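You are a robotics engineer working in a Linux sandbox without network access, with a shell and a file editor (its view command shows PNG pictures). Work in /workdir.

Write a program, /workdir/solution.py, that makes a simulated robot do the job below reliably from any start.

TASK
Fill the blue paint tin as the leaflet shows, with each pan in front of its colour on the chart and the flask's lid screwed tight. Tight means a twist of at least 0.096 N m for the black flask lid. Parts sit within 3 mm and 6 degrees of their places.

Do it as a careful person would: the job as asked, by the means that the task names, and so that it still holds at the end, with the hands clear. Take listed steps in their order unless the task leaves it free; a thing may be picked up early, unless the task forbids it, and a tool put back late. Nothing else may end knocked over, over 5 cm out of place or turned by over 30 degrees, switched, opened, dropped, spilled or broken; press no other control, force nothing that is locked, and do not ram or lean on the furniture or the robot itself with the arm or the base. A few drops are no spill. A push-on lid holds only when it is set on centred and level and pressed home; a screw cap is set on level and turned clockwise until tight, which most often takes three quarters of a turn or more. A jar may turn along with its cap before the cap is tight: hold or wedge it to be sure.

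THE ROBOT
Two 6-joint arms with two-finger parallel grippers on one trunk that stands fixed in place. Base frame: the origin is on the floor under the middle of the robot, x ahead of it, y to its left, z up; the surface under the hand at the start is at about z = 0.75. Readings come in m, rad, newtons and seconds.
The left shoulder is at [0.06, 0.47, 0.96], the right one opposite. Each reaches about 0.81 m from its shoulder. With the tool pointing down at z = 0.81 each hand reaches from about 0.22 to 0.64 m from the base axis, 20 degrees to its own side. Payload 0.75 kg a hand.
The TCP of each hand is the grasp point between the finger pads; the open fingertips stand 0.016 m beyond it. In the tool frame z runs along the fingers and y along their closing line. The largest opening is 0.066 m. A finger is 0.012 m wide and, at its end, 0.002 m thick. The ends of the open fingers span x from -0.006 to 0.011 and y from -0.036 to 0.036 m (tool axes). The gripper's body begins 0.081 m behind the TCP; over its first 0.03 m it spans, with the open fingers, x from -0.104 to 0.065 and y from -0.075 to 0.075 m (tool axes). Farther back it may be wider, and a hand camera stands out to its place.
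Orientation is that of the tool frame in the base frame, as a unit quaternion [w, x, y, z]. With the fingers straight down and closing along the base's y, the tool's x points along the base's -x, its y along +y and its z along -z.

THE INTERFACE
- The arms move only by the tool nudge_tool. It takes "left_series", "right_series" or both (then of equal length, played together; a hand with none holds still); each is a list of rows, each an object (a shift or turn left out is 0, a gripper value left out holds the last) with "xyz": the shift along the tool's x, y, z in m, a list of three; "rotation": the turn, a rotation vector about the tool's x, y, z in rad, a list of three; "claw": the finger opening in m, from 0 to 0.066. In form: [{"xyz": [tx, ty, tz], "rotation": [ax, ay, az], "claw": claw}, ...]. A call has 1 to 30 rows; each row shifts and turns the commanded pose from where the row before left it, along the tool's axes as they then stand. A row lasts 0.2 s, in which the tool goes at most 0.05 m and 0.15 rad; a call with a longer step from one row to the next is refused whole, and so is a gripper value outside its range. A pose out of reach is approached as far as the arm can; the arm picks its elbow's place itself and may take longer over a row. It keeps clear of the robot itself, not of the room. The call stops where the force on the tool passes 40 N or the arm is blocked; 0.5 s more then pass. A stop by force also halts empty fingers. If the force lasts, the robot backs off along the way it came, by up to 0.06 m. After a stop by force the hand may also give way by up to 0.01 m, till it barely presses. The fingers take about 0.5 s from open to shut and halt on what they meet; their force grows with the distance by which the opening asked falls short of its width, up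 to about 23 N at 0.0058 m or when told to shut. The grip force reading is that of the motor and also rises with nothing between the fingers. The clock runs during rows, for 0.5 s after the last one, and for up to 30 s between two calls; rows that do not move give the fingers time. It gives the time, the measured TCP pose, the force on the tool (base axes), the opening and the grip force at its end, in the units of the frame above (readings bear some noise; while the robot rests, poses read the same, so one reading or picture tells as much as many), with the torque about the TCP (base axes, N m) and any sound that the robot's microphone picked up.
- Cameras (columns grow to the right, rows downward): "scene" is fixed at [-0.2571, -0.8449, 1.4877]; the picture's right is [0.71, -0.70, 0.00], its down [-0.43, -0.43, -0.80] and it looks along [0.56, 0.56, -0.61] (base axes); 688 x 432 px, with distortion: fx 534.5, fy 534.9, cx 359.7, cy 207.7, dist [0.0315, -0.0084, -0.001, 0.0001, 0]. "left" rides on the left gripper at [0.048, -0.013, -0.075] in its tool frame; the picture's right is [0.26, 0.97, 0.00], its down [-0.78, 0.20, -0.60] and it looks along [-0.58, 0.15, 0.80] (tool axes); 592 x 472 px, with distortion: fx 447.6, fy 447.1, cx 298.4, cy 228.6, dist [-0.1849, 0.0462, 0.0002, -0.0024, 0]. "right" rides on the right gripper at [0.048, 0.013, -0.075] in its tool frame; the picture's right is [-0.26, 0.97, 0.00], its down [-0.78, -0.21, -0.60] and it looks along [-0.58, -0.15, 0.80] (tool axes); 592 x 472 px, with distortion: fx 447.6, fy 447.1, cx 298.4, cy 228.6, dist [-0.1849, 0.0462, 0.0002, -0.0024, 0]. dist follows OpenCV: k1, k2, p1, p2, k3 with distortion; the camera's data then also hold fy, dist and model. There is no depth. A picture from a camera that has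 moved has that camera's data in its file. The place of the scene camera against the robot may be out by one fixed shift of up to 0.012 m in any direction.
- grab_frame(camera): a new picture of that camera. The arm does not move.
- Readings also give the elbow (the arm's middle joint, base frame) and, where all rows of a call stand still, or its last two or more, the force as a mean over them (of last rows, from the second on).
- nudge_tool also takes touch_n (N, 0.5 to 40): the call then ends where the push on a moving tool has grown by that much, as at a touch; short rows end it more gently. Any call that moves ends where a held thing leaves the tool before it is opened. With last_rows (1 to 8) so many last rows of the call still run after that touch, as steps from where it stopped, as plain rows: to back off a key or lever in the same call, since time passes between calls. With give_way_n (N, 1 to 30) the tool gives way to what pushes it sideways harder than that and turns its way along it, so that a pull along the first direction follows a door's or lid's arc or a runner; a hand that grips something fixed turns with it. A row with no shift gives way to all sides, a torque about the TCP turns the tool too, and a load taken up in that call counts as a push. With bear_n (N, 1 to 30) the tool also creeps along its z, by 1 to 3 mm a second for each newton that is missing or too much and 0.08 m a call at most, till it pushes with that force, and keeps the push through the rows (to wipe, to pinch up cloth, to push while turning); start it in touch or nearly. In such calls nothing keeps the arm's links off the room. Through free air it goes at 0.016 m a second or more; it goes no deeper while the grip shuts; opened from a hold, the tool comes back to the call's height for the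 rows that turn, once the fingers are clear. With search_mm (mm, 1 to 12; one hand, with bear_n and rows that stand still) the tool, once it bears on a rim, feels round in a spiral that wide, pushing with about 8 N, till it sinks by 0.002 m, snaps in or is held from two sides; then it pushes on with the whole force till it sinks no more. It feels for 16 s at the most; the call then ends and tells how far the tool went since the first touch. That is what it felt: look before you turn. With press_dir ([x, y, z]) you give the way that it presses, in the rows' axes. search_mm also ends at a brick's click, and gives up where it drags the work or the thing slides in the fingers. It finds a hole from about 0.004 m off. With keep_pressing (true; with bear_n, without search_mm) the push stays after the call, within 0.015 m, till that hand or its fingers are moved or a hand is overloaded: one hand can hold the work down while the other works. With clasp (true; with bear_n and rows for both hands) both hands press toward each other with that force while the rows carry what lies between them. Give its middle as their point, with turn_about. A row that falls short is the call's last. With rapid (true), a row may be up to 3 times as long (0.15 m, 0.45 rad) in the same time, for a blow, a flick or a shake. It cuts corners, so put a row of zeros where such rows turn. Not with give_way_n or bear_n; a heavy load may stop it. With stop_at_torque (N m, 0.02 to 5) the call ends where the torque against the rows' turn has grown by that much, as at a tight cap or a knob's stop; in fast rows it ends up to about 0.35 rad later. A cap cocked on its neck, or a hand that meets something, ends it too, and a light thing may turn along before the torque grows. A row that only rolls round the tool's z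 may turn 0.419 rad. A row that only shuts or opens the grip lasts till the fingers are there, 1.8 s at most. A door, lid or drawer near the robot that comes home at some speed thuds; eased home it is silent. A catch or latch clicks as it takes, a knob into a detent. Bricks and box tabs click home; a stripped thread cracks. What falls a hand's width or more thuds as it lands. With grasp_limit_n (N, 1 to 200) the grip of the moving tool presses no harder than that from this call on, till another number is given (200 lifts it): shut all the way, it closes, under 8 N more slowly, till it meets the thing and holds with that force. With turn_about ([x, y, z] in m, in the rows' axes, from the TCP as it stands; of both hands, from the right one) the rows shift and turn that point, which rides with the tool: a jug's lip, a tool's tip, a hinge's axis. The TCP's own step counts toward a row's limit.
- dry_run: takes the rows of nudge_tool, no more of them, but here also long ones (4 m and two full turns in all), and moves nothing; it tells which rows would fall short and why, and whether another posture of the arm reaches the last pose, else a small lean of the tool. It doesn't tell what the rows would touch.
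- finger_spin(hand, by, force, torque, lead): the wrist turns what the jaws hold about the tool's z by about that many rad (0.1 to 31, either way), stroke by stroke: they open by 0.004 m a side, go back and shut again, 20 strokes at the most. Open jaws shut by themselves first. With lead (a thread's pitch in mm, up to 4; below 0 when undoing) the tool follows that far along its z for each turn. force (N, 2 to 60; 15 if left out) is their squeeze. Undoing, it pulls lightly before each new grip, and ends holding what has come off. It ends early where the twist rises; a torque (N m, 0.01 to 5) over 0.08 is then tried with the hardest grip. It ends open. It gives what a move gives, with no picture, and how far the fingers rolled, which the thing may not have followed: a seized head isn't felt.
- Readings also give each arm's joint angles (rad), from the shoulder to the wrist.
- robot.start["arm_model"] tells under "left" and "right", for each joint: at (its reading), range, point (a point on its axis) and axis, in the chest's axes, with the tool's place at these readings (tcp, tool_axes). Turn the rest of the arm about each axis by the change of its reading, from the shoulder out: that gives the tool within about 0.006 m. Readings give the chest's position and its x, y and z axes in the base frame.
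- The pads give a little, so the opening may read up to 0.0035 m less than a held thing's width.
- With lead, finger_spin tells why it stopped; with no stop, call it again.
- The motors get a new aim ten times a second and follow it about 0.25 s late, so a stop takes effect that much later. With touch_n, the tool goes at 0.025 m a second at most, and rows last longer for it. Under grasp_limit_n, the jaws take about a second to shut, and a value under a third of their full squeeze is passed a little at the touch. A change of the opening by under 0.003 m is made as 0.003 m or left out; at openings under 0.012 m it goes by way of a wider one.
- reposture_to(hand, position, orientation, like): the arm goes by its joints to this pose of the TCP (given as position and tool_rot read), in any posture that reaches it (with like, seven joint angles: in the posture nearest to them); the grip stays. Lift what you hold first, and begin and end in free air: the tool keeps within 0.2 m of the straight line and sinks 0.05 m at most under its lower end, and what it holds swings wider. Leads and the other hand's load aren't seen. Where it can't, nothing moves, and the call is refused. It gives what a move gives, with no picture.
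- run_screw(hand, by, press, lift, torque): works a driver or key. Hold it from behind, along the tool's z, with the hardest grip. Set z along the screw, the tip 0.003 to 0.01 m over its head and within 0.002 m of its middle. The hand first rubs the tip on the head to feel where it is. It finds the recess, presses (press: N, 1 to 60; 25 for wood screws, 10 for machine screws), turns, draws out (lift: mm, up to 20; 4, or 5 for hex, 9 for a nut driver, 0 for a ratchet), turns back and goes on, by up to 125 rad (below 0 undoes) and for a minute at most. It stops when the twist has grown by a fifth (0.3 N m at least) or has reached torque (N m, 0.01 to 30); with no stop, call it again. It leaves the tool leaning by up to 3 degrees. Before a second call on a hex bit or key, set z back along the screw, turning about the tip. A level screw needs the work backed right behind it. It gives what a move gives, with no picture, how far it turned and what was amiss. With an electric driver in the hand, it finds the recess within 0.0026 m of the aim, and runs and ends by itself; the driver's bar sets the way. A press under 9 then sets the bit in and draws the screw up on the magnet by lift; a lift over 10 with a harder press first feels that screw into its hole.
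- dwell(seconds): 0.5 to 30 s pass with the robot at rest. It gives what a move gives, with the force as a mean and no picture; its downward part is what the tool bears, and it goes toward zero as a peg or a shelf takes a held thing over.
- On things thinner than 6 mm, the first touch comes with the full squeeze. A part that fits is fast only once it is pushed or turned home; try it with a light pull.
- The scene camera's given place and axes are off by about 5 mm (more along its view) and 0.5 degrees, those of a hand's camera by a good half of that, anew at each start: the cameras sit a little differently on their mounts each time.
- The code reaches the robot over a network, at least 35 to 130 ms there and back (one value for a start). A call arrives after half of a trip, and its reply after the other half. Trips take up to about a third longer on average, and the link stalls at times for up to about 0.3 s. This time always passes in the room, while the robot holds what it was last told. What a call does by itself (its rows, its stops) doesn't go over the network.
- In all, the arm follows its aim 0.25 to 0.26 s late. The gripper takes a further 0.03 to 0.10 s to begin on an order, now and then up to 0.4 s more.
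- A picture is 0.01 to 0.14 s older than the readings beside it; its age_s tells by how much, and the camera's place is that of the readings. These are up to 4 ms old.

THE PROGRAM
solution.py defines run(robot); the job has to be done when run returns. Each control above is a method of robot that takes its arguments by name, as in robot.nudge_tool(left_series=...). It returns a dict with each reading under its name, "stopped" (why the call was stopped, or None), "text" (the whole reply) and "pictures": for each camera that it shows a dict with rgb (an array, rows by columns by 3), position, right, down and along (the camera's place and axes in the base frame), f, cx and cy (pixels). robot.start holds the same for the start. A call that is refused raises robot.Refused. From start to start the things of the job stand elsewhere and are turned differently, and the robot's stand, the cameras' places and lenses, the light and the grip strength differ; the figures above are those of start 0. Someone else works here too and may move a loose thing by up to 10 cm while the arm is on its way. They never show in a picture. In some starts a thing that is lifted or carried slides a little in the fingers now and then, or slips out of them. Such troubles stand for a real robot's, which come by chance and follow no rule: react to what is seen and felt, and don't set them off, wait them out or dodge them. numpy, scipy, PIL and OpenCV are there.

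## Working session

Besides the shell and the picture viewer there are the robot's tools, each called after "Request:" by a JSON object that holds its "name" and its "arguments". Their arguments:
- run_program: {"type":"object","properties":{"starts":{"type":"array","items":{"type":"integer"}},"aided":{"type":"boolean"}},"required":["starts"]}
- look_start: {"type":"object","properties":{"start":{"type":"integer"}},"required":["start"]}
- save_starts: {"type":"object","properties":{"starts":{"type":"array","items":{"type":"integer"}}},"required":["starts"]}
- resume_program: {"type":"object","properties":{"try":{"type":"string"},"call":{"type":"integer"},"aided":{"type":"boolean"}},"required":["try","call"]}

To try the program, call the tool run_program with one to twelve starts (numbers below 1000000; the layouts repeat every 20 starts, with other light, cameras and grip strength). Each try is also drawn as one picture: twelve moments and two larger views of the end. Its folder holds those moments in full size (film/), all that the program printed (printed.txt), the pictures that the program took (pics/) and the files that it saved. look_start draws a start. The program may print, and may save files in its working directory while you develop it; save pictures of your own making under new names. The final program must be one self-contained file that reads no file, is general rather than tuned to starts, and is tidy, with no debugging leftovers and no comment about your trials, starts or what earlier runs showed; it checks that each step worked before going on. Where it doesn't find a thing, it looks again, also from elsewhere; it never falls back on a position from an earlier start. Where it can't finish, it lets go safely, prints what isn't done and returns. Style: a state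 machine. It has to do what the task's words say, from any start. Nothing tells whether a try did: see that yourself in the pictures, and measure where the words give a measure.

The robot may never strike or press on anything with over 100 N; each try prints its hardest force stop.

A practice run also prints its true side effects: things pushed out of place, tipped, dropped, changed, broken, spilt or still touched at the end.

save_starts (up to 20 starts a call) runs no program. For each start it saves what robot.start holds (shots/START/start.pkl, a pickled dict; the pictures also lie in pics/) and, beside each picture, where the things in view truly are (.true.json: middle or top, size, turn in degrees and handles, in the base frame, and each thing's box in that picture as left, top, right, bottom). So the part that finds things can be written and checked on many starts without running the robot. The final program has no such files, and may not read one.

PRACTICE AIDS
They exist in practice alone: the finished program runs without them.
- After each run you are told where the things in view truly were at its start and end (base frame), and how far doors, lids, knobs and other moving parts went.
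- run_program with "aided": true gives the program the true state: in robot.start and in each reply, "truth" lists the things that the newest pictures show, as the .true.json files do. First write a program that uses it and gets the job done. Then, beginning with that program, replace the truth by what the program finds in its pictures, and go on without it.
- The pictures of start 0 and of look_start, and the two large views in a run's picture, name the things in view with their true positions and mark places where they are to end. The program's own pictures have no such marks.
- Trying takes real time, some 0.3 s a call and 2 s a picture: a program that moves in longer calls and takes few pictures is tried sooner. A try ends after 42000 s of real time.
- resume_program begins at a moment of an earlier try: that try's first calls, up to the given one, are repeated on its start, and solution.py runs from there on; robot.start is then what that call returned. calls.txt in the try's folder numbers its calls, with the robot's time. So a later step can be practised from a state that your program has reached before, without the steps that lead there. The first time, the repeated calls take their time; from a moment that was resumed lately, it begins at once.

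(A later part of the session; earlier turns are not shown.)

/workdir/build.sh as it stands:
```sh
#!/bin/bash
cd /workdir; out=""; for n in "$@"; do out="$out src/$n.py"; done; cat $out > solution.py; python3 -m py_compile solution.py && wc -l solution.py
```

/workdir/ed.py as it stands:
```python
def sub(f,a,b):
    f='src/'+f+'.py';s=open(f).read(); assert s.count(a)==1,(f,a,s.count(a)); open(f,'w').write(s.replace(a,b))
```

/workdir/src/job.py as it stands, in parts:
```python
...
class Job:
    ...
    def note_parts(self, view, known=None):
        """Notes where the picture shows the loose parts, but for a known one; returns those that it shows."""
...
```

```bash
cd /workdir && python3 - <<'E'
from ed import sub
sub('job','self.note_parts(view, (0, 10, 20))','self.note_parts(view)')
sub('job','''INSERTIONS = (''','''# For each try: mm more from the walls at the dip, mm of slide beyond them, rad of rocking
INSERTIONS = (''')
E
awk 'length>120{print FILENAME": "FNR}' src/{kin,vis,model,arm,find,plan,job}.py
export OMP_NUM_THREADS=1 OPENBLAS_NUM_THREADS=1
(nohup python3 t37.py src plain > t37_plain.txt 2>&1 &)
(nohup sh -c 'python3 t37.py src "(300,1.0)"; python3 t37.py src "(300,0.93)"; python3 t37.py src "(300,1.13)"' > t37_glare.txt 2>&1 &)
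./build.sh kin vis model arm find plan job devlog; cat src/arm.py src/plan.py
```

```text
1793 solution.py


# The arms as they truly move

TIP = flat(4.33, 0, 15.2)
STIFFNESS = np.array([40.0, 160.0, 170.0, 30.0, 35.0, 17.0])
WIDEST = 66.0
BOARD_GUESS = 756.0
STAND_FRONT, STAND_TOP, OVER_STAND = 0.18, 0.847, 100.0
GRIPPER = MM * np.array([(u * (1 + 0.29 * back), s * min(33 + 0.42 * back, 59), 16 - back)
                         for back in range(0, 92, 5) for u in (-1, 1) for s in (-1, 1)]
                        + [(x, s * y, z) for x, y in ((-100, 22), (52, 28), (18, 74), (-30, 74))
                           for s in (-1, 1) for z in (-80, -95, -110)])


def tip_pose(hand, q):
    return pose(*fk(hand, q)) @ TIP


def tip_joints(hand, T):
    T = T @ inverse(TIP)
    return ik(hand, T[:3, 3], T[:3, :3])


def tip_jacobian(hand, q):
    p, R, points, axes = chain(hand, q)
    return np.vstack([np.cross(axes, p + R @ TIP[:3, 3] - points).T, axes.T])


class Skew:
    """Takes joint readings to true fingertip poses in the tin's axes.

    The anchor is the tin's place in the base frame; what remains is a Gaussian process over the joint angles.
    The tin is loose, so it is allowed to creep a little with each touch.
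    """

    ANCHOR_SPREAD = np.array([0.03, 0.03, 0.015, 0.004, 0.004, 0.1]) ** 2
    CREEP = np.array([0.5 * MM, 0.5 * MM, 0, 0, 0, 0.004]) ** 2

    def __init__(self, hand):
        self.hand = hand
        self.anchor, self.samples, self.seen, self.touches = flat(0, 0, BOARD_GUESS), [], [], 0

    def read(self, q):
        return inverse(self.anchor) @ tip_pose(self.hand, q)

    def features(self, q, touches):
        R = self.anchor[:3, :3].T
        return q, block_diag(R, R) @ tip_jacobian(self.hand, q), lever(self.read(q)[:3, 3]), touches

    def kernel(self, a, others):
        """Covariance between the error at one posture and those at others, side by side."""
        q, J, A, touches = (np.array(column) for column in zip(*others))
        d2 = (q - a[0]) ** 2
        k = 0.03 ** 2 + 0.005 ** 2 * np.exp(-d2 / 2 / 0.2 ** 2) \
            + 0.006 ** 2 * np.exp(-d2.sum(1, keepdims=True) / 2 / 0.7 ** 2)
        loose = self.ANCHOR_SPREAD + np.outer(np.minimum(touches, a[3]), self.CREEP)
        return (np.einsum("aj,nj,nbj->anb", a[1], k, J) + np.einsum("aj,nj,nbj->anb", a[2], loose, A)).reshape(6, -1)

    def learn(self, q, T, covariance):
        self.samples.append((q, T, covariance + np.diag([0.15 * MM] * 3 + [0.001] * 3) ** 2, self.touches))
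        if len(self.samples) > 40:
            Q = np.array([s[0] for s in self.samples])
            del self.samples[int((np.linalg.norm(Q[:, None] - Q, axis=2) + 9 * np.tri(len(Q))).min(1).argmin())]
        self.solve()
        if len(self.samples) < 12:
            w = self.ANCHOR_SPREAD * (np.hstack([s[2].T for s in self.seen]) @ self.weights)
            self.anchor = self.anchor @ inverse(step(w * [1, 1, 1, 0, 0, 1]))
            self.solve()

    def solve(self):
        self.seen = [self.features(s[0], s[3]) for s in self.samples]
        K = np.vstack([self.kernel(s, self.seen) for s in self.seen]) + block_diag(*(s[2] for s in self.samples))
        self.inverse = np.linalg.inv(K)
        self.weights = self.inverse @ np.concatenate([difference(s[1], self.read(s[0])) for s in self.samples])

    def rebase(self, change):
        """The tin has been moved: change takes poses in its old axes to its new ones."""
        self.anchor = self.anchor @ inverse(change)
        self.samples = [(q, change @ T, covariance, touches) for q, T, covariance, touches in self.samples]
        self.touches += 100
        if self.samples:
            self.solve()

    def mean(self, q):
        return self.kernel(self.features(q, self.touches), self.seen) @ self.weights if self.seen else np.zeros(6)

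    def covariance(self, q):
        here = self.features(q, self.touches)
        k = self.kernel(here, self.seen) if self.seen else None
        return self.kernel(here, [here]) - (k @ self.inverse @ k.T if self.seen else 0)

    def pose(self, q):
        return shifted(self.read(q), self.mean(q))

    def joints(self, T, near):
        """The joint readings at which the fingertips lie at T, or None."""
        q = tip_joints(self.hand, self.anchor @ T)
        q = near if q is None else q
        for _ in range(3):
            if q is not None:
                q = tip_joints(self.hand, self.anchor @ shifted(T, -self.mean(q)))
        return q


class Play:
    """Where the soft joints rest against their command: they sag with their load and trail by their friction.

    A Kalman filter tracks the error of the commanded pose as reckoned, and for each joint its sag,
    its friction and how that grows with the load.
    """

    SHAKE = np.diag(np.repeat([0.6 * MM, 0.0018], 3)) ** 2
    SCATTER = np.diag([1.0, 1.8, 1.1, 1.2, 1.2, 1.2]) ** 2 * 1e-6
    DRIFT = np.diag(np.repeat([0.03 * MM, 0.00025], 3)) ** 2

    def __init__(self, hand):
        self.hand = hand
        self.state = np.ravel([[0, 2.8, 3, 10, 6, 0], [4.8, 2, 5, 1, 1.3, 4], [0, 1.45, 0.8, 0, 0, 0]]) * 1e-3
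        spread = np.ravel([[0] * 6, [0, 0.7, 1, 8, 8, 0], [1.5, 1.5, 2, 1, 1, 1.5], [0, 0.4, 0.4, 0, 0, 0]]) * 1e-3
        self.P = np.diag(spread ** 2)

    def terms(self, q, way):
        load = gravity(self.hand, q)
        return np.hstack([np.diag(load), -np.eye(6) * way, -np.diag(way * np.abs(load))])

    def lag(self, q, way=0):
        return self.terms(q, way) @ self.state

    def restart(self, q, spread):
        """The commanded pose as guessed from the readings alone, good to so many rad at each joint."""
        p, R = fk(self.hand, q - self.lag(q))
        B = lever(-p) @ jacobian(self.hand, q) * spread
        self.P = block_diag(B @ B.T, self.P[6:, 6:])
        return pose(p, R)

    def doubt(self, q, spread):
        """Allows for a shift of the commanded pose by about so many mm."""
        B = lever(-fk(self.hand, q)[0]) * spread * MM
        self.P[:6, :6] += B @ B.T

    def learn(self, aim, q, way):
        """Takes in where the joints came to rest; returns the correction of the commanded pose.

        A miss far beyond the play means that the robot cut a row short, which shifts the commanded pose.
        """
        p, moved = fk(self.hand, aim)[0], np.abs(way) >= 1
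        to_joints = np.linalg.inv(jacobian(self.hand, aim))
        self.P[:6, :6] += lever(-p) @ self.DRIFT @ lever(-p).T
        H = np.hstack([to_joints @ lever(p), self.terms(q, way)])[moved]
        noise = (to_joints @ self.SHAKE @ to_joints.T + self.SCATTER)[moved][:, moved]
        miss = (q - aim - self.lag(q, way))[moved]
        if miss @ np.linalg.solve(H @ self.P @ H.T + noise, miss) > 80:
            self.doubt(aim, 10)
        S = H @ self.P @ H.T + noise
        gain = self.P @ H.T @ np.linalg.inv(S * max(1, miss @ np.linalg.solve(S, miss) / 30))
        self.P -= gain @ H @ self.P
        change = gain @ miss
        self.state += change[6:]
        self.state[6:] = np.maximum(self.state[6:], 0)
        return step(change[:6])


class Arm:
    """One arm. Its poses are those of the point between the fingertips, as they truly are, in the tin's axes."""

    def __init__(self, robot, hand):
        self.robot, self.hand, self.side = robot, hand, -SIGN[hand]
        self.skew, self.play = Skew(hand), Play(hand)
        self.take(robot.start)
        self.command = self.play.restart(self.q, 0.004)
        self.mount = inverse(tip_pose(hand, self.q)) @ View(robot.start["pictures"][hand]).T
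        self.parked = False

    def take(self, reply):
        self.reply = reply
        self.q = read_joints(self.hand, reply)
        self.gap = reply[self.hand + "_finger_gap"] / MM

    def pose(self):
        return self.skew.pose(self.q)

    def joints(self, T):
        return self.skew.joints(T, self.q)

    def twist(self):
        """The torque with which the wrist's motor turns the hand clockwise, its friction included."""
        return -np.dot(self.reply[self.hand + "_wrist_torque"], fk(self.hand, self.q)[1][:, 2])

    def clearance(self, q):
        """By how many mm the open gripper, as commanded, keeps in front of the robot's stand or above it."""
        X = apply(pose(*fk(self.hand, q - self.play.lag(q))), GRIPPER)
        return np.maximum(X[:, 0] - STAND_FRONT, X[:, 2] - STAND_TOP).min() / MM

    def strain(self, T):
        """What it costs the arm to hold this pose: more near full stretch or its stand, infinite out of reach."""
        q = self.joints(T)
        if q is None or q[2] < 0.62 or np.any(q < Q_LOW + 0.1) or np.any(q > Q_HIGH - 0.1):
            return np.inf
        excess = [(1.0 - q[2]) / 0.15, (abs(q[5]) - 2.2) / 0.4, (7 - self.clearance(q)) / 1.5]
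        return np.sum(np.maximum(excess, 0) ** 2)

    def send(self, aims, claw=None, rest=1, **options):
        """Commands these joint angles, one row each (more where a step is long)."""
        poses = []
        for q in aims:
            start, goal = poses[-1] if poses else self.command, pose(*fk(self.hand, q))
            d = difference(goal, start)
            n = int(max(np.linalg.norm(d[:3]) / 0.045, np.linalg.norm(d[3:]) / 0.14)) + 1
            poses += [shifted(start, d * (i + 1) / n) for i in range(n)]
        poses += [None] * rest
        while poses:
            rows = []
            for T in poses[:30]:
                d = np.zeros(6) if T is None else np.round(unstep(inverse(self.command) @ T), 4)
                self.command = self.command @ step(d)
                rows.append({"xyz": d[:3].tolist(), "rotation": d[3:].tolist()})
                if claw is not None:
                    rows[-1]["claw"] = round(min(claw, WIDEST) * MM, 4)
            del poses[:30]
            self.take(self.robot.nudge_tool(**{self.hand + "_series": rows}, **options))
            if self.reply["stopped"]:
                self.command = self.play.restart(self.q, 0.012)
                raise Trouble(f"the {self.hand} arm stopped: {self.reply['stopped']}")

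    def path(self, q, goal, pace):
        """Joint angles along the straight way from q to the goal; the wrist rolls the way its range allows."""
        start, end = self.skew.pose(q), self.joints(goal)
        if end is None:
            raise Trouble(f"a pose is out of the {self.hand} arm's reach")
        roll = SIGN[self.hand] * (end[5] - q[5])
        d = difference(goal @ flat(0, 0, 0, -roll), start)
        n = int(max(np.linalg.norm(d[:3]) / (pace * MM), np.linalg.norm(difference(goal, start)[3:]) / 0.11,
                    abs(roll) / 0.13)) + 1
        between = (self.joints(shifted(start, d * i / n) @ flat(0, 0, 0, roll * i / n)) for i in range(1, n))
        return np.array([q] + [q for q in between if q is not None] + [end])

    def route(self, goals, pace):
        paths = []
        for goal in goals:
            paths.append(self.path(paths[-1][-1] if paths else self.q, goal, pace))
        return paths

    def move(self, *goals, pace=25, forces=None, **options):
        """Goes straight from goal to goal, pace mm a row, with each joint's play taken up beforehand.

        With forces (N, one for each goal) the joints are also bent so far that the fingertips press there.
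        """
        way, bend, aims = np.zeros(6), np.zeros(6), []
        for i, path in enumerate(self.route(goals, pace)):
            before = bend
            if forces is not None:
                bend = self.skew.features(path[-1], 0)[1][:3].T @ forces[i] / STIFFNESS
            ways = np.diff(path, axis=0) * (len(path) - 1) / 0.8e-3
            for k, (point, pull) in enumerate(zip(path, np.vstack([ways[:1], ways]))):
                way = np.where(np.abs(pull) >= 1, np.sign(pull), way if i else pull)
                aims.append(point + before + (bend - before) * k / (len(path) - 1) - self.play.lag(point, way))
        self.send(aims, **options)
        if forces is None:
            self.command = self.play.learn(aims[-1], self.q, way) @ self.command

    def settle(self, goal, within, **options):
        """Moves until the readings put the fingertips within so many mm of the goal, after three moves twice that."""
        for moves, mm in enumerate([within] * 3 + [2 * within] * 2):
            shift, turn = np.linalg.norm(difference(goal, self.pose()).reshape(2, 3), axis=1)
            if shift < mm * MM and turn < mm * 0.015:
                break
            if moves > 1 and shift > 5 * MM:
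                raise Trouble(f"the {self.hand} hand is held back")
            self.move(goal, **options)

    def above(self, T, height):
        """The pose lifted to at least so many mm above the board, drawn toward the shoulder if the reach asks it."""
        T = raised(T, max(height - T[2, 3] / MM, 0))
        inward = (apply(inverse(self.skew.anchor), SHOULDER[self.hand]) - T[:3, 3]) * [0.01, 0.01, 0]
        for _ in range(15):
            q = self.joints(T)
            if q is None or q[2] < 0.6:
                T = shifted(T, inward)
            else:
                break
        return T

    def rise(self, height):
        if self.pose()[2, 3] < (height - 2) * MM:
            self.move(self.above(self.pose(), height), pace=10)

    def travel(self, goal, height, **options):
        """Goes to the goal by a way on which the fingertips keep at least so many mm above the board."""
        for level_mm in (height, max(height, OVER_STAND)):
            lifted = [self.above(T, level_mm) for T in (self.pose(), goal) if T[2, 3] < (level_mm - 2) * MM]
            room = [self.clearance(q) for q in np.vstack(self.route(lifted + [goal], 25))]
            if min(room) > min(room[0], room[-1], 4) - 1:
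                break
        self.move(*lifted, goal, **options)

    def grip(self, gap, **options):
        """Sets the fingers' opening in mm, with the joints amid their play so that they keep still."""
        self.send([self.q - self.play.lag(self.q)], claw=gap, rest=3, **options)

    def picture(self):
        view = View(self.robot.grab_frame(camera=self.hand)["pictures"][self.hand])
        view.T = self.pose() @ self.mount
        for hull in finger_hulls(self.gap):
            view.cover(apply(inverse(self.mount), hull))
        return view

    def find_mount(self, view):
        """Finds the camera's true place on the gripper from the outline of the fingertips."""
        view.masked = np.zeros_like(view.masked)
        edges, C = finger_edges(self.gap), inverse(self.mount)
        dark = cv2.GaussianBlur(np.minimum(view.hsv[..., 2], 0.45), (0, 0), 1.5)
        shifts = np.stack(np.meshgrid(*[np.arange(-10, 11) * MM] * 3), -1).reshape(-1, 3)
        n = outline(view, C, edges[::2])[1]
        uv = view.pixel(apply(C, edges[None, ::2, :3] + shifts[:, None]))
        score = np.tanh((sample(dark, uv + 4 * n) - sample(dark, uv - 4 * n)) / 0.15).sum(1)
        fit = align(view, C @ pose(shifts[score.argmax()]), lambda eye: edges, [0.003] * 3 + [0.004] * 3, (6, 4, 3, 2))
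        if fit.share > 0.8:
            self.mount = inverse(fit.C)
        return fit.share > 0.8

    def viewpoint(self, target, yaw, away):
        """A pose from which the camera, so many mm away, has the target (mm) in the clear part of its picture."""
        for tilt in (-0.2, 0.0, 0.2, 0.4):
            camera = facing(yaw, tilt) @ self.mount[:3, :3]
            T = pose((np.array(target) - away * camera @ [0, -0.15, 1]) * MM, camera) @ inverse(self.mount)
            if self.strain(T) < 4:
                return T
        return None


class Trouble(Exception):
    """A step did not go as planned."""


# Choosing hands and holds

Plan = namedtuple("Plan", "cost arm turn hold goal final")
NO_PLAN = Plan(np.inf, None, None, None, None, False)
OPENING = 12.0
STROKE = np.radians(60)
BAY_TO_CHART = np.array([0.5, 0.87, 0])


def cheapest(options, default):
    return min(options, key=lambda option: option[0], default=default)


class Planner:
    """Chooses the hand and the hold for a part, and a spot to hand it over where one hand cannot do it all."""

    def __init__(self, arms, parts, board):
        self.arms, self.parts, self.board = arms, parts, board

    def room(self, points, part):
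        """The least distance in mm from the points to the tin and to the other parts."""
        gaps = [distance(points, box) for box in TIN_BLOCKS]
        gaps += [distance(apply(inverse(other.pose), points), other.box)
                 for other in self.parts if other is not part and other.pose is not None]
        return min(gaps) / MM

    def cost(self, arm, part, place, hold):
        """Cost of having the open fingers about the part at this place. The hand stays over the board."""
        T = place @ hold
        strain = arm.strain(T)
        if np.isinf(strain):
            return strain
        fingers = [finger_points(part.width(hold) + extra, s, range(0, 36, 6))
                   for s in (-1, 1) for extra in (0, OPENING)]
        room = self.room(apply(T, np.vstack(fingers)), part)
        beyond = np.abs(apply(inverse(self.board) @ T, HAND_POINTS)[:, 1]).max() - BOARD_BOX[1, 1]
        return strain + max(beyond / 0.015, 0) ** 2 + max(4 - room, 0) ** 2 + 40 * (room < 0.5)

    def pick(self, arm, part, place, hold):
        return cheapest([(self.cost(arm, part, place @ flat(0, 0, 0, turn), hold), turn) for turn in part.turns], None)

    def finish(self, arm, part, hold):
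        """The cost of bringing the part home, and its pose there.

        The lid is set on where the wrist has a stroke left and the camera faces the body of the tin.
        """
        if isinstance(part, Lid):
            starts = [part.home @ flat(0, 0, 0, turn) for turn in part.turns]
            strains = np.array([arm.strain(T @ hold) for T in starts])
            strains += np.roll(strains, int(round(STROKE / part.turns[1])))
            strains += [1 + (T @ hold)[:3, 0] @ BAY_TO_CHART for T in starts]
            return strains.min(), starts[strains.argmin()]
        places = [part.home] if isinstance(part, Brush) else [part.leaning(arm.side, 0, 0)]
        places += [part.home] * isinstance(part, Flask)
        return max(arm.strain(T @ hold) for T in places), part.home

    def holds(self, part, final):
        """Each hand's holds on the part with their costs; one that has failed before costs more."""
        def failures(arm, hold):
            return sum(plan.arm is arm and np.allclose(plan.hold, hold, atol=0.1) for plan in part.failed)

        return [(cost + 5 * failures(arm, hold), arm, hold)
                for arm in self.arms for cost, hold in part.holds(arm.side, final)]

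    def direct(self, part, place):
        best = NO_PLAN
        for cost, arm, hold in self.holds(part, True):
            if cost < best.cost:
                ending, goal = self.finish(arm, part, hold)
                if cost + ending < best.cost:
                    taking, turn = self.pick(arm, part, place, hold)
                    best = cheapest([best, Plan(cost + ending + taking, arm, turn, hold, goal, True)], None)
        return best

    def spots(self, part):
        """Free places on the board for the part, those best within reach of both arms first."""
        shoulders = [apply(inverse(arm.skew.anchor), SHOULDER[arm.hand]) for arm in self.arms]
        grid = np.array([(x, y, z) for x in np.linspace(*part.box[:, 0], 4) for y in np.linspace(*part.box[:, 1], 9)
                         for z in part.box[:, 2]])
        spots = [self.board @ flat(x, side * y, part.rest_z, yaw) for x in range(-38, 150, 15)
                 for y in range(137, 280, 15) for side in (-1, 1) for yaw in (0, np.pi / 2)]
        for T in sorted(spots, key=lambda T: max(np.linalg.norm(T[:3, 3] - s) for s in shoulders)):
            if self.room(apply(T, grid), part) > 7 and distance(apply(T, grid), TIN_BOX) > 7 * MM:
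                yield T

    def shift(self, part, spots):
        """The cheapest way to move the part to one of the spots, each given with the cost of going on from it."""
        best = NO_PLAN
        for cost, arm, hold in self.holds(part, False):
            taking, turn = self.pick(arm, part, part.pose, hold)
            for onward, spot in spots:
                if cost + taking + onward < best.cost:
                    laying, lay = self.pick(arm, part, spot, hold)
                    plan = Plan(cost + taking + onward + laying, arm, turn, hold, spot @ flat(0, 0, 0, lay), False)
                    best = cheapest([best, plan], None)
        return best

    def lay_aside(self, part, plan):
        """Changes the plan for a held part into leaving it on the board."""
        spots = [(self.pick(plan.arm, part, T, plan.hold), T) for T in islice(self.spots(part), 40)]
        _, turn, spot = cheapest([(*way, T) for way, T in spots], (0, 0, part.pose))
        return plan._replace(goal=spot @ flat(0, 0, 0, turn), final=False)

    def plan(self, part):
        best = self.direct(part, part.pose)
        if best.cost > 12:
            spots = [(self.direct(part, T).cost + 8, T) for T in islice(self.spots(part), 12)]
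            best = cheapest([best, self.shift(part, spots)], None)
        if np.isinf(best.cost):
            raise Trouble(f"no hand reaches the {part.name}")
        return best
```

Request:
{"name": "run_program", "arguments": {"starts": [81,82,225,250,224,64,65,203]}}

```text
start 81: the program ran to its end; ended at 711 s after 387 calls; force stops 0; side effects: none; picture: runs/055_start81/film.png
truly, at the start (base frame, m): yellow paint pan middle [0.233, -0.275, 0.762], turned -85.0 degrees; orange paint pan middle [0.293, 0.115, 0.762], turned -97.0 degrees; red paint pan middle [0.293, -0.215, 0.762], turned -87.0 degrees; purple paint pan middle [0.233, 0.175, 0.762], turned -90.0 degrees; blue paint pan middle [0.233, -0.215, 0.762], turned -94.0 degrees; teal paint pan middle [0.312, 0.188, 0.762], turned -56.0 degrees; green paint pan middle [0.233, 0.115, 0.762], turned -92.0 degrees; brown paint pan middle [0.293, -0.275, 0.762], turned -84.0 degrees; red travel brush middle [0.367, 0.158, 0.77], turned -34.0 degrees; square water flask middle [0.367, -0.225, 0.774], turned -90.0 degrees; black flask lid middle [0.385, -0.292, 0.763], turned -76.0 degrees; paint tin lid middle [0.356, -0.05, 0.762], turned to 180.0 degrees (shut 0.0, open 180.0); paint parts board middle [0.305, -0.05, 0.761], turned -90.0 degrees; blue paint tin middle [0.252, -0.05, 0.769], turned -90.0 degrees; paint rag middle [0.533, 0.022, 0.759], its own corners [[0.612, 0.078, 0.754], [0.626, -0.006, 0.753], [0.474, -0.073, 0.753], [0.449, 0.091, 0.754]], 80% lying open; eraser middle [0.5, -0.325, 0.756], turned -65.0 degrees
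truly, at the end (base frame, m): yellow paint pan middle [0.267, 0.053, 0.779], turned -90.0 degrees; orange paint pan middle [0.268, 0.029, 0.779], turned -90.0 degrees; red paint pan middle [0.267, 0.007, 0.779], turned -90.0 degrees; purple paint pan middle [0.268, -0.016, 0.779], turned 90.0 degrees; blue paint pan middle [0.268, -0.038, 0.779], turned 89.0 degrees; teal paint pan middle [0.268, -0.061, 0.779], turned -90.0 degrees; green paint pan middle [0.268, -0.084, 0.779], turned 90.0 degrees; brown paint pan middle [0.268, -0.106, 0.779], turned -90.0 degrees; red travel brush middle [0.228, -0.018, 0.78], turned -179.0 degrees; square water flask middle [0.253, -0.141, 0.778], turned -1.0 degrees; black flask lid middle [0.253, -0.141, 0.794], turned -107.0 degrees; paint tin leaflet middle [0.324, -0.606, 0.883], turned -98.0 degrees; eraser middle [0.5, -0.325, 0.756], turned -65.0 degrees
truly, parts that move: paint tin lid turns from 0 (shut) to 180 (open) degrees: 180 at the start, 180 to 180 on the way, 180 at the end

start 82: the program ran to its end; ended at 652 s after 356 calls; force stops 0; side effects: none; picture: runs/055_start82/film.png
truly, at the start (base frame, m): yellow paint pan middle [0.383, -0.175, 0.762], turned -85.0 degrees; orange paint pan middle [0.443, 0.215, 0.762], turned -97.0 degrees; red paint pan middle [0.443, -0.115, 0.762], turned -87.0 degrees; purple paint pan middle [0.383, 0.275, 0.762], turned -90.0 degrees; blue paint pan middle [0.383, -0.115, 0.762], turned -94.0 degrees; teal paint pan middle [0.443, 0.275, 0.762], turned -82.0 degrees; green paint pan middle [0.368, 0.197, 0.762], turned 58.0 degrees; brown paint pan middle [0.443, -0.175, 0.762], turned -84.0 degrees; red travel brush middle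 [0.517, 0.258, 0.77], turned -32.0 degrees; square water flask middle [0.517, -0.125, 0.774], turned -90.0 degrees; black flask lid middle [0.517, -0.195, 0.763], turned -90.0 degrees; blue paint tin middle [0.402, 0.05, 0.769], turned -90.0 degrees; paint parts board middle [0.455, 0.05, 0.761], turned -90.0 degrees; paint tin lid middle [0.506, 0.05, 0.762], turned to 180.0 degrees (shut 0.0, open 180.0); eraser middle [0.65, -0.225, 0.756], turned -65.0 degrees; paint rag middle [0.683, 0.122, 0.759], its own corners [[0.762, 0.178, 0.754], [0.776, 0.094, 0.753], [0.624, 0.027, 0.753], [0.599, 0.191, 0.754]], 80% lying open
truly, at the end (base frame, m): yellow paint pan middle [0.414, 0.151, 0.779], turned -90.0 degrees; orange paint pan middle [0.414, 0.129, 0.779], turned 90.0 degrees; red paint pan middle [0.414, 0.106, 0.779], turned -90.0 degrees; purple paint pan middle [0.415, 0.083, 0.779], turned -89.0 degrees; blue paint pan middle [0.414, 0.061, 0.779], turned -90.0 degrees; teal paint pan middle [0.415, 0.038, 0.779], turned -90.0 degrees; green paint pan middle [0.415, 0.015, 0.779], turned -90.0 degrees; brown paint pan middle [0.415, -0.007, 0.779], turned -90.0 degrees; red travel brush middle [0.375, 0.081, 0.78], turned -178.0 degrees; square water flask middle [0.4, -0.042, 0.778], turned 0.0 degrees; black flask lid middle [0.4, -0.042, 0.794], turned -121.0 degrees; paint tin leaflet middle [0.473, -0.512, 0.883], turned -93.0 degrees
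truly, parts that move: paint tin lid turns from 0 (shut) to 180 (open) degrees: 180 at the start, 180 to 180 on the way, 180 at the end
Trouble: the right hand is held back

start 225: the program ran to its end; ended at 653 s after 369 calls; force stops 0; side effects: none; picture: runs/055_start225/film.png
truly, at the start (base frame, m): yellow paint pan middle [0.414, -0.124, 0.762], turned 0.0 degrees; orange paint pan middle [0.493, 0.265, 0.762], turned -97.0 degrees; red paint pan middle [0.493, -0.065, 0.762], turned -87.0 degrees; purple paint pan middle [0.433, 0.325, 0.762], turned -90.0 degrees; blue paint pan middle [0.433, -0.065, 0.762], turned -94.0 degrees; teal paint pan middle [0.493, 0.325, 0.762], turned -82.0 degrees; green paint pan middle [0.42, 0.279, 0.762], turned -136.0 degrees; brown paint pan middle [0.493, -0.125, 0.762], turned -84.0 degrees; red travel brush middle [0.567, 0.308, 0.77], turned -31.0 degrees; square water flask middle [0.554, -0.063, 0.774], turned 89.0 degrees; black flask lid middle [0.567, -0.145, 0.763], turned -90.0 degrees; paint tin leaflet middle [0.526, -0.477, 0.883], turned -95.0 degrees; blue paint tin middle [0.452, 0.1, 0.769], turned -90.0 degrees; water jar middle [0.705, -0.93, 0.8], turned -90.0 degrees; paint parts board middle [0.505, 0.1, 0.761], turned -90.0 degrees; paint tin lid middle [0.556, 0.1, 0.762], turned to 180.0 degrees (shut 0.0, open 180.0)
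truly, at the end (base frame, m): yellow paint pan middle [0.465, 0.204, 0.779], turned 91.0 degrees; orange paint pan middle [0.465, 0.181, 0.779], turned 90.0 degrees; red paint pan middle [0.465, 0.159, 0.779], turned -90.0 degrees; purple paint pan middle [0.465, 0.136, 0.779], turned -89.0 degrees; blue paint pan middle [0.465, 0.113, 0.779], turned -89.0 degrees; teal paint pan middle [0.466, 0.091, 0.779], turned -89.0 degrees; green paint pan middle [0.466, 0.068, 0.779], turned 91.0 degrees; brown paint pan middle [0.466, 0.046, 0.779], turned -89.0 degrees; red travel brush middle [0.426, 0.133, 0.78], turned -178.0 degrees; square water flask middle [0.451, 0.011, 0.778], turned 180.0 degrees; black flask lid middle [0.451, 0.011, 0.794], turned -16.0 degrees; paint tin leaflet middle [0.526, -0.477, 0.883], turned -95.0 degrees
truly, parts that move: paint tin lid turns from 0 (shut) to 180 (open) degrees: 180 at the start, 180 to 180 on the way, 180 at the end
Trouble: the right hand is held back

start 250: the program ran to its end; ended at 596 s after 321 calls; force stops 0; side effects: none; picture: runs/055_start250/film.png
truly, at the start (base frame, m): yellow paint pan middle [0.333, -0.225, 0.762], turned -85.0 degrees; orange paint pan middle [0.393, 0.165, 0.762], turned -97.0 degrees; red paint pan middle [0.393, -0.165, 0.762], turned -87.0 degrees; purple paint pan middle [0.317, 0.242, 0.762], turned 149.0 degrees; blue paint pan middle [0.319, -0.154, 0.762], turned -167.0 degrees; teal paint pan middle [0.393, 0.225, 0.762], turned -82.0 degrees; green paint pan middle [0.333, 0.165, 0.762], turned -92.0 degrees; brown paint pan middle [0.38, -0.221, 0.762], turned -68.0 degrees; red travel brush middle [0.467, 0.208, 0.77], turned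 -31.0 degrees; square water flask middle [0.453, -0.177, 0.774], turned 28.0 degrees; black flask lid middle [0.467, -0.245, 0.763], turned -90.0 degrees; blue paint tin middle [0.352, 0.0, 0.769], turned -90.0 degrees; paint parts board middle [0.405, 0.0, 0.761], turned -90.0 degrees; paint tin lid middle [0.456, 0.0, 0.762], turned to 180.0 degrees (shut 0.0, open 180.0); paint rag middle [0.633, 0.072, 0.759], its own corners [[0.712, 0.128, 0.754], [0.726, 0.044, 0.753], [0.574, -0.023, 0.753], [0.549, 0.141, 0.754]], 80% lying open; watercolour block middle [0.64, -0.115, 0.754], turned -90.0 degrees
truly, at the end (base frame, m): yellow paint pan middle [0.366, 0.1, 0.779], turned 90.0 degrees; orange paint pan middle [0.366, 0.078, 0.779], turned 90.0 degrees; red paint pan middle [0.366, 0.056, 0.779], turned -90.0 degrees; purple paint pan middle [0.366, 0.033, 0.779], turned 90.0 degrees; blue paint pan middle [0.367, 0.01, 0.779], turned -90.0 degrees; teal paint pan middle [0.366, -0.012, 0.779], turned -90.0 degrees; green paint pan middle [0.367, -0.035, 0.779], turned -89.0 degrees; brown paint pan middle [0.367, -0.058, 0.779], turned -90.0 degrees; red travel brush middle [0.326, 0.031, 0.78], turned -178.0 degrees; square water flask middle [0.352, -0.092, 0.778], turned 179.0 degrees; black flask lid middle [0.352, -0.092, 0.794], turned -121.0 degrees; paint tin leaflet middle [0.466, -0.564, 0.883], turned -92.0 degrees
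truly, parts that move: paint tin lid turns from 0 (shut) to 180 (open) degrees: 180 at the start, 180 to 180 on the way, 180 at the end

start 224: the program ran to its end; ended at 721 s after 381 calls; force stops 0; side effects: none; picture: runs/055_start224/film.png
truly, at the start (base frame, m): yellow paint pan middle [0.418, -0.126, 0.762], turned -2.0 degrees; orange paint pan middle [0.493, 0.265, 0.762], turned -97.0 degrees; red paint pan middle [0.493, -0.065, 0.762], turned -87.0 degrees; purple paint pan middle [0.416, 0.34, 0.762], turned 86.0 degrees; blue paint pan middle [0.433, -0.065, 0.762], turned -94.0 degrees; teal paint pan middle [0.48, 0.337, 0.762], turned -147.0 degrees; green paint pan middle [0.433, 0.265, 0.762], turned -92.0 degrees; brown paint pan middle [0.493, -0.125, 0.762], turned -84.0 degrees; red travel brush middle [0.567, 0.308, 0.77], turned -31.0 degrees; square water flask middle [0.567, -0.075, 0.774], turned -90.0 degrees; black flask lid middle [0.553, -0.156, 0.763], turned 125.0 degrees; blue paint tin middle [0.452, 0.1, 0.769], turned -90.0 degrees; paint parts board middle [0.505, 0.1, 0.761], turned -90.0 degrees; paint tin lid middle [0.556, 0.1, 0.762], turned to 180.0 degrees (shut 0.0, open 180.0); paint tin leaflet middle [0.55, -0.456, 0.883], turned -95.0 degrees; eraser middle [0.7, -0.175, 0.756], turned -65.0 degrees
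truly, at the end (base frame, m): yellow paint pan middle [0.465, 0.201, 0.779], turned 90.0 degrees; orange paint pan middle [0.465, 0.178, 0.779], turned 90.0 degrees; red paint pan middle [0.464, 0.155, 0.779], turned -90.0 degrees; purple paint pan middle [0.464, 0.133, 0.779], turned 90.0 degrees; blue paint pan middle [0.465, 0.111, 0.779], turned -90.0 degrees; teal paint pan middle [0.465, 0.088, 0.779], turned -90.0 degrees; green paint pan middle [0.464, 0.065, 0.779], turned 90.0 degrees; brown paint pan middle [0.464, 0.043, 0.779], turned -91.0 degrees; red travel brush middle [0.424, 0.129, 0.78], turned -179.0 degrees; square water flask middle [0.449, 0.008, 0.778], turned -1.0 degrees; black flask lid middle [0.449, 0.008, 0.794], turned -161.0 degrees; paint tin leaflet middle [0.55, -0.456, 0.883], turned -95.0 degrees
truly, parts that move: paint tin lid turns from 0 (shut) to 180 (open) degrees: 180 at the start, 180 to 180 on the way, 180 at the end

start 64: the program ran to its end; ended at 680 s after 349 calls; force stops 0; side effects: none; picture: runs/055_start64/film.png
truly, at the start (base frame, m): yellow paint pan middle [0.418, -0.126, 0.762], turned -2.0 degrees; orange paint pan middle [0.493, 0.265, 0.762], turned -97.0 degrees; red paint pan middle [0.493, -0.065, 0.762], turned -87.0 degrees; purple paint pan middle [0.416, 0.34, 0.762], turned 86.0 degrees; blue paint pan middle [0.433, -0.065, 0.762], turned -94.0 degrees; teal paint pan middle [0.48, 0.337, 0.762], turned -147.0 degrees; green paint pan middle [0.433, 0.265, 0.762], turned -92.0 degrees; brown paint pan middle [0.493, -0.125, 0.762], turned -84.0 degrees; red travel brush middle [0.567, 0.308, 0.77], turned -31.0 degrees; square water flask middle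 [0.567, -0.075, 0.774], turned -90.0 degrees; black flask lid middle [0.553, -0.156, 0.763], turned 125.0 degrees; blue paint tin middle [0.452, 0.1, 0.769], turned -90.0 degrees; paint parts board middle [0.505, 0.1, 0.761], turned -90.0 degrees; paint tin lid middle [0.556, 0.1, 0.762], turned to 180.0 degrees (shut 0.0, open 180.0); paint tin leaflet middle [0.55, -0.456, 0.883], turned -95.0 degrees
truly, at the end (base frame, m): yellow paint pan middle [0.465, 0.202, 0.779], turned 90.0 degrees; orange paint pan middle [0.465, 0.18, 0.779], turned 90.0 degrees; red paint pan middle [0.465, 0.157, 0.779], turned -90.0 degrees; purple paint pan middle [0.466, 0.134, 0.779], turned 90.0 degrees; blue paint pan middle [0.465, 0.112, 0.779], turned -90.0 degrees; teal paint pan middle [0.465, 0.089, 0.779], turned -90.0 degrees; green paint pan middle [0.465, 0.066, 0.779], turned 90.0 degrees; brown paint pan middle [0.465, 0.044, 0.779], turned -90.0 degrees; red travel brush middle [0.425, 0.133, 0.78], turned -179.0 degrees; square water flask middle [0.45, 0.009, 0.778], turned -1.0 degrees; black flask lid middle [0.45, 0.009, 0.794], turned -161.0 degrees; paint tin leaflet middle [0.55, -0.456, 0.883], turned -95.0 degrees
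truly, parts that move: paint tin lid turns from 0 (shut) to 180 (open) degrees: 180 at the start, 180 to 180 on the way, 180 at the end

start 65: the program ran to its end; ended at 688 s after 368 calls; force stops 0; side effects: none; picture: runs/055_start65/film.png
truly, at the start (base frame, m): yellow paint pan middle [0.414, -0.124, 0.762], turned 0.0 degrees; orange paint pan middle [0.493, 0.265, 0.762], turned -97.0 degrees; red paint pan middle [0.493, -0.065, 0.762], turned -87.0 degrees; purple paint pan middle [0.433, 0.325, 0.762], turned -90.0 degrees; blue paint pan middle [0.433, -0.065, 0.762], turned -94.0 degrees; teal paint pan middle [0.493, 0.325, 0.762], turned -82.0 degrees; green paint pan middle [0.42, 0.279, 0.762], turned -136.0 degrees; brown paint pan middle [0.493, -0.125, 0.762], turned -84.0 degrees; red travel brush middle [0.567, 0.308, 0.77], turned -31.0 degrees; square water flask middle [0.554, -0.063, 0.774], turned 89.0 degrees; black flask lid middle [0.567, -0.145, 0.763], turned -90.0 degrees; blue paint tin middle [0.452, 0.1, 0.769], turned -90.0 degrees; paint parts board middle [0.505, 0.1, 0.761], turned -90.0 degrees; paint tin lid middle [0.556, 0.1, 0.762], turned to 180.0 degrees (shut 0.0, open 180.0)
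truly, at the end (base frame, m): yellow paint pan middle [0.464, 0.202, 0.779], turned 90.0 degrees; orange paint pan middle [0.464, 0.179, 0.779], turned 90.0 degrees; red paint pan middle [0.464, 0.157, 0.779], turned -90.0 degrees; purple paint pan middle [0.464, 0.134, 0.779], turned -90.0 degrees; blue paint pan middle [0.464, 0.112, 0.779], turned -90.0 degrees; teal paint pan middle [0.464, 0.089, 0.779], turned -90.0 degrees; green paint pan middle [0.464, 0.066, 0.779], turned 90.0 degrees; brown paint pan middle [0.464, 0.044, 0.779], turned -90.0 degrees; red travel brush middle [0.424, 0.131, 0.78], turned -179.0 degrees; square water flask middle [0.449, 0.009, 0.778], turned 179.0 degrees; black flask lid middle [0.449, 0.009, 0.794], turned -28.0 degrees; paint tin leaflet middle [0.526, -0.477, 0.883], turned -95.0 degrees
truly, parts that move: paint tin lid turns from 0 (shut) to 180 (open) degrees: 180 at the start, 180 to 180 on the way, 180 at the end

start 203: the program ran to its end; ended at 601 s after 314 calls; force stops 0; side effects: none; picture: runs/055_start203/film.png
truly, at the start (base frame, m): yellow paint pan middle [0.246, -0.222, 0.762], turned 172.0 degrees; orange paint pan middle [0.293, 0.165, 0.762], turned -97.0 degrees; red paint pan middle [0.293, -0.165, 0.762], turned -87.0 degrees; purple paint pan middle [0.233, 0.225, 0.762], turned -90.0 degrees; blue paint pan middle [0.233, -0.165, 0.762], turned -94.0 degrees; teal paint pan middle [0.293, 0.225, 0.762], turned -82.0 degrees; green paint pan middle [0.233, 0.165, 0.762], turned -92.0 degrees; brown paint pan middle [0.293, -0.225, 0.762], turned -84.0 degrees; red travel brush middle [0.367, 0.208, 0.77], turned -33.0 degrees; square water flask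 middle [0.367, -0.175, 0.774], turned -90.0 degrees; black flask lid middle [0.377, -0.247, 0.763], turned -177.0 degrees; eraser middle [0.5, -0.275, 0.756], turned -65.0 degrees; blue paint tin middle [0.252, 0.0, 0.769], turned -90.0 degrees; paint tin lid middle [0.356, 0.0, 0.762], turned to 180.0 degrees (shut 0.0, open 180.0); paint parts board middle [0.305, 0.0, 0.761], turned -90.0 degrees; watercolour block middle [0.54, -0.115, 0.754], turned -90.0 degrees
truly, at the end (base frame, m): yellow paint pan middle [0.267, 0.101, 0.779], turned -89.0 degrees; orange paint pan middle [0.267, 0.078, 0.779], turned -90.0 degrees; red paint pan middle [0.267, 0.055, 0.779], turned -90.0 degrees; purple paint pan middle [0.267, 0.033, 0.779], turned -90.0 degrees; blue paint pan middle [0.267, 0.01, 0.779], turned -90.0 degrees; teal paint pan middle [0.267, -0.013, 0.779], turned -90.0 degrees; green paint pan middle [0.267, -0.035, 0.779], turned -90.0 degrees; brown paint pan middle [0.268, -0.058, 0.779], turned -90.0 degrees; red travel brush middle [0.227, 0.03, 0.78], turned -178.0 degrees; square water flask middle [0.253, -0.092, 0.778], turned -1.0 degrees; black flask lid middle [0.253, -0.092, 0.794], turned 152.0 degrees; paint tin leaflet middle [0.332, -0.578, 0.883], turned -97.0 degrees; eraser middle [0.5, -0.275, 0.756], turned -65.0 degrees
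truly, parts that move: paint tin lid turns from 0 (shut) to 180 (open) degrees: 180 at the start, 180 to 180 on the way, 180 at the end
```

```bash
cd /workdir; cat t37_plain.txt t37_glare.txt; for r in runs/055_start82 runs/055_start225; do echo == $r; grep -n -B28 -A12 "^Trouble" $r/trace.txt | cut -c1-200; done
```

```text
src (300,1.0) [(('flask', 'find', 'none'), 2), (('flask', 'find', 'ok'), 28), (('flask', 'fit', 'ok'), 77), (('flask lid', 'find', 'ok'), 22), (('flask lid', 'fit', 'ok'), 79)] 435
    [('64', 73, 'flask', 'none'), ('65', 4, 'flask', 'none')]
src (300,0.93) [(('flask', 'find', 'none'), 2), (('flask', 'find', 'ok'), 28), (('flask', 'fit', 'ok'), 77), (('flask lid', 'find', 'ok'), 22), (('flask lid', 'fit', 'ok'), 79)] 290
    [('64', 73, 'flask', 'none'), ('65', 4, 'flask', 'none')]
src (300,1.13) [(('flask', 'find', 'none'), 3), (('flask', 'find', 'ok'), 27), (('flask', 'fit', 'ok'), 77), (('flask lid', 'find', 'none'), 1), (('flask lid', 'find', 'ok'), 21), (('flask lid', 'fit', 'ok'), 79)] 164
    [('61', 8, 'flask', 'none'), ('62', 5, 'flask lid', 'none'), ('64', 73, 'flask', 'none'), ('65', 4, 'flask', 'none')]
== runs/055_start82
166-     fit purple pan 1.0 [14.9 31.6 19.7 -7.1 -4.4 -0.8]
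167-     fit purple pan 1.0 [14.9 32.  20.1 -6.4 -4.4 -0.8]
168-RELEASE purple pan
169-   look 35 left True [-0.1 -0.2  0.1 -0.   0.2  0.3] t 229.6
170-     fit purple pan 1.0 [15.4 32.2 16.7  0.7 -0.2  0.7]
171-     fit purple pan 1.0 [15.4 32.1 16.7  0.6 -0.3  0.8]
172-PLAN blue pan right cost 1.8 tilt 15 final
173-PICK blue pan
174-   look 36 right False [0. 0. 0. 0. 0. 0.] t 243.1
175-     fit blue pan 1.0 [ -20.2 -163.    -2.1   -0.8    0.    -4.6]
176-     fit blue pan 1.0 [ -20.2 -163.1   -2.1   -0.9    0.1   -4.5]
177-     seen []
178-     move 10 [ 0.3 -1.8  1.  -0.4 -4.6  3.6] q3 1.71
179-   look 37 right True [ 1.  -0.5  0.6 -1.4 -2.3  0.8] t 249.1
180-     fit blue pan 1.0 [ -18.9 -163.6   -1.    -0.6   -0.2   -4.7]
181-     fit blue pan 1.0 [ -18.9 -163.6   -0.9   -0.6   -0.3   -4.7]
182-     move 10 [-1.3 -0.9  0.7 -4.5 -4.9  8. ] q3 1.71
183-     move 10 [-1.4 -0.   0.9  4.4  2.   1.3] q3 1.71
184-     move 10 [-0.8  0.2  0.4  5.3  0.6 -0.4] q3 1.71
185-     gap 28.9 held [ 0.   0.  -0.2 -0.2  0.   0. ]
186-CARRY blue pan
187-   look 38 right True [ 0.1 -0.7 -0.4 -2.   0.9 -1.3] t 258.4
188-     fit blue pan 0.97 [13.9  8.2 39.9  6.7 -4.2  0.7]
189-     fit blue pan 1.0 [13.8  7.1 40.7  5.8 -4.2  0.7]
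190-     move 10 [-1.1 -0.   1.2 -0.6 -0.4  2. ] q3 0.93
191-INSERT blue pan
192-     move 8 [ -2.2  -2.6  -3.5 -13.3   7.7   2.6] q3 0.94
193-     move 8 [ 2.2  4.3  5.1 13.  -8.4  2.3] q3 0.92
194:Trouble: the right hand is held back
195-RECOVER blue pan
196-     move 10 [ 1.6  2.7  1.1  6.6 -3.9 -2.1] q3 0.90
197-CARRY blue pan
198-   look 39 right True [ 0.1 -0.1  0.  -0.3 -0.1 -0.2] t 266.0
199-     fit blue pan 0.98 [15.   7.8 42.6  7.  -4.4  0.5]
200-     fit blue pan 1.0 [15.   6.9 43.3  6.4 -4.4  0.5]
201-     move 10 [-0.4 -0.7  0.3 -0.9  3.3 -1. ] q3 0.93
202-INSERT blue pan
203-     move 8 [ 0.3 -0.3  0.5  1.9  0.7 -1.9] q3 0.95
204-   look 40 right True [-0.  -0.  -0.  -0.3 -0.1 -0.1] t 269.2
205-     fit blue pan 1.0 [16.8 10.6 27.5  7.7 -4.6  0.2]
206-     fit blue pan 1.0 [16.8 10.3 27.7  7.5 -4.6  0.2]
== runs/055_start225
282-   look 56 left True [ 0.2 -0.  -0.1  0.3  0.2  0.7] t 327.7
283-     fit green pan 1.0 [ 14.8 -35.8  19.7  -7.4  -4.   -0.3]
284-     fit green pan 1.0 [ 14.8 -35.7  19.7  -7.4  -4.   -0.3]
285-RELEASE green pan
286-   look 57 left True [ 0.1 -0.1 -0.1  0.  -0.   0.1] t 330.7
287-     fit green pan 1.0 [ 15.1 -35.3  17.6   0.1  -0.1   0.2]
288-     fit green pan 1.0 [ 15.1 -35.4  17.6   0.1  -0.1   0.2]
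289-PLAN brown pan right cost 9.1 tilt 15 final
290-PICK brown pan
291-   look 58 right True [ 2.1 -0.9 -0.1  2.7  0.4 -6.1] t 344.5
292-     fit brown pan 1.0 [  42.6 -226.1   -1.7   -1.    -0.4    5.6]
293-     fit brown pan 1.0 [  42.6 -226.2   -1.6   -1.2   -0.5    5.5]
294-     seen []
295-     move 10 [ 1.8 -0.6  1.9  2.8 -6.3 -1.3] q3 1.15
296-   look 59 right True [ 0.3 -0.1  0.2  0.7  1.2  3.4] t 349.3
297-     fit brown pan 1.0 [  42.8 -227.    -1.    -0.8   -0.1    5.7]
298-     fit brown pan 1.0 [  42.8 -227.    -0.9   -0.9   -0.2    5.7]
299-     move 10 [ 1.  -0.4  1.1  1.3 -5.  -0.1] q3 1.16
300-     move 10 [ 0.6 -0.7  0.8 -1.   1.1  0.5] q3 1.16
301-     move 10 [-0.  -0.8  0.7 -1.5  4.3 -1.9] q3 1.16
302-     gap 28.799999999999997 held [ 0.   0.4 -0.7 -0.1  0.  -0. ]
303-CARRY brown pan
304-   look 60 right True [ 1.9 -1.9  0.5 -1.1 -0.8 -8.8] t 357.8
305-     fit brown pan 0.97 [ 18.2 -55.3  45.1   7.3  -4.6   0.3]
306-     fit brown pan 1.0 [ 18.2 -56.5  45.9   6.4  -4.6   0.2]
307-INSERT brown pan
308-     move 8 [  2.8   2.1   9.5   7.9 -10.2  -2.7] q3 0.61
309-     move 8 [-1.7 -1.3 -4.6 -6.7 10.1 -2.8] q3 0.63
310:Trouble: the right hand is held back
311-RECOVER brown pan
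312-     move 10 [-0.4 -0.1 -1.7  0.1  1.1 -2.1] q3 0.62
313-CARRY brown pan
314-   look 61 right True [ 0.3  0.2 -0.   0.9 -0.8 -0.2] t 364.2
315-     fit brown pan 1.0 [ 18.2 -55.7  43.8   7.6  -4.9   0.3]
316-     fit brown pan 1.0 [ 18.1 -56.5  44.3   7.   -4.9   0.3]
317-INSERT brown pan
318-     move 8 [ 0.7  0.   1.4  0.  -3.2 -1.5] q3 0.63
319-     move 8 [ 0.9  0.2  1.2  1.  -4.6 -1.4] q3 0.63
320-     move 8 [ 0.7 -0.   1.1 -0.1 -3.1 -1.5] q3 0.63
321-   look 62 right True [-0.1  0.2  0.   0.   0.2  0. ] t 368.5
322-     fit brown pan 1.0 [ 17.3 -56.4  27.9   7.4  -4.8   0.2]
```

```bash
cd /workdir && ./build.sh kin vis model arm find plan job && cp solution.py final_d.py && rm -rf src_bak55 && cp -r src src_bak55; cat t37_plain.txt
```

```text
1726 solution.py
```

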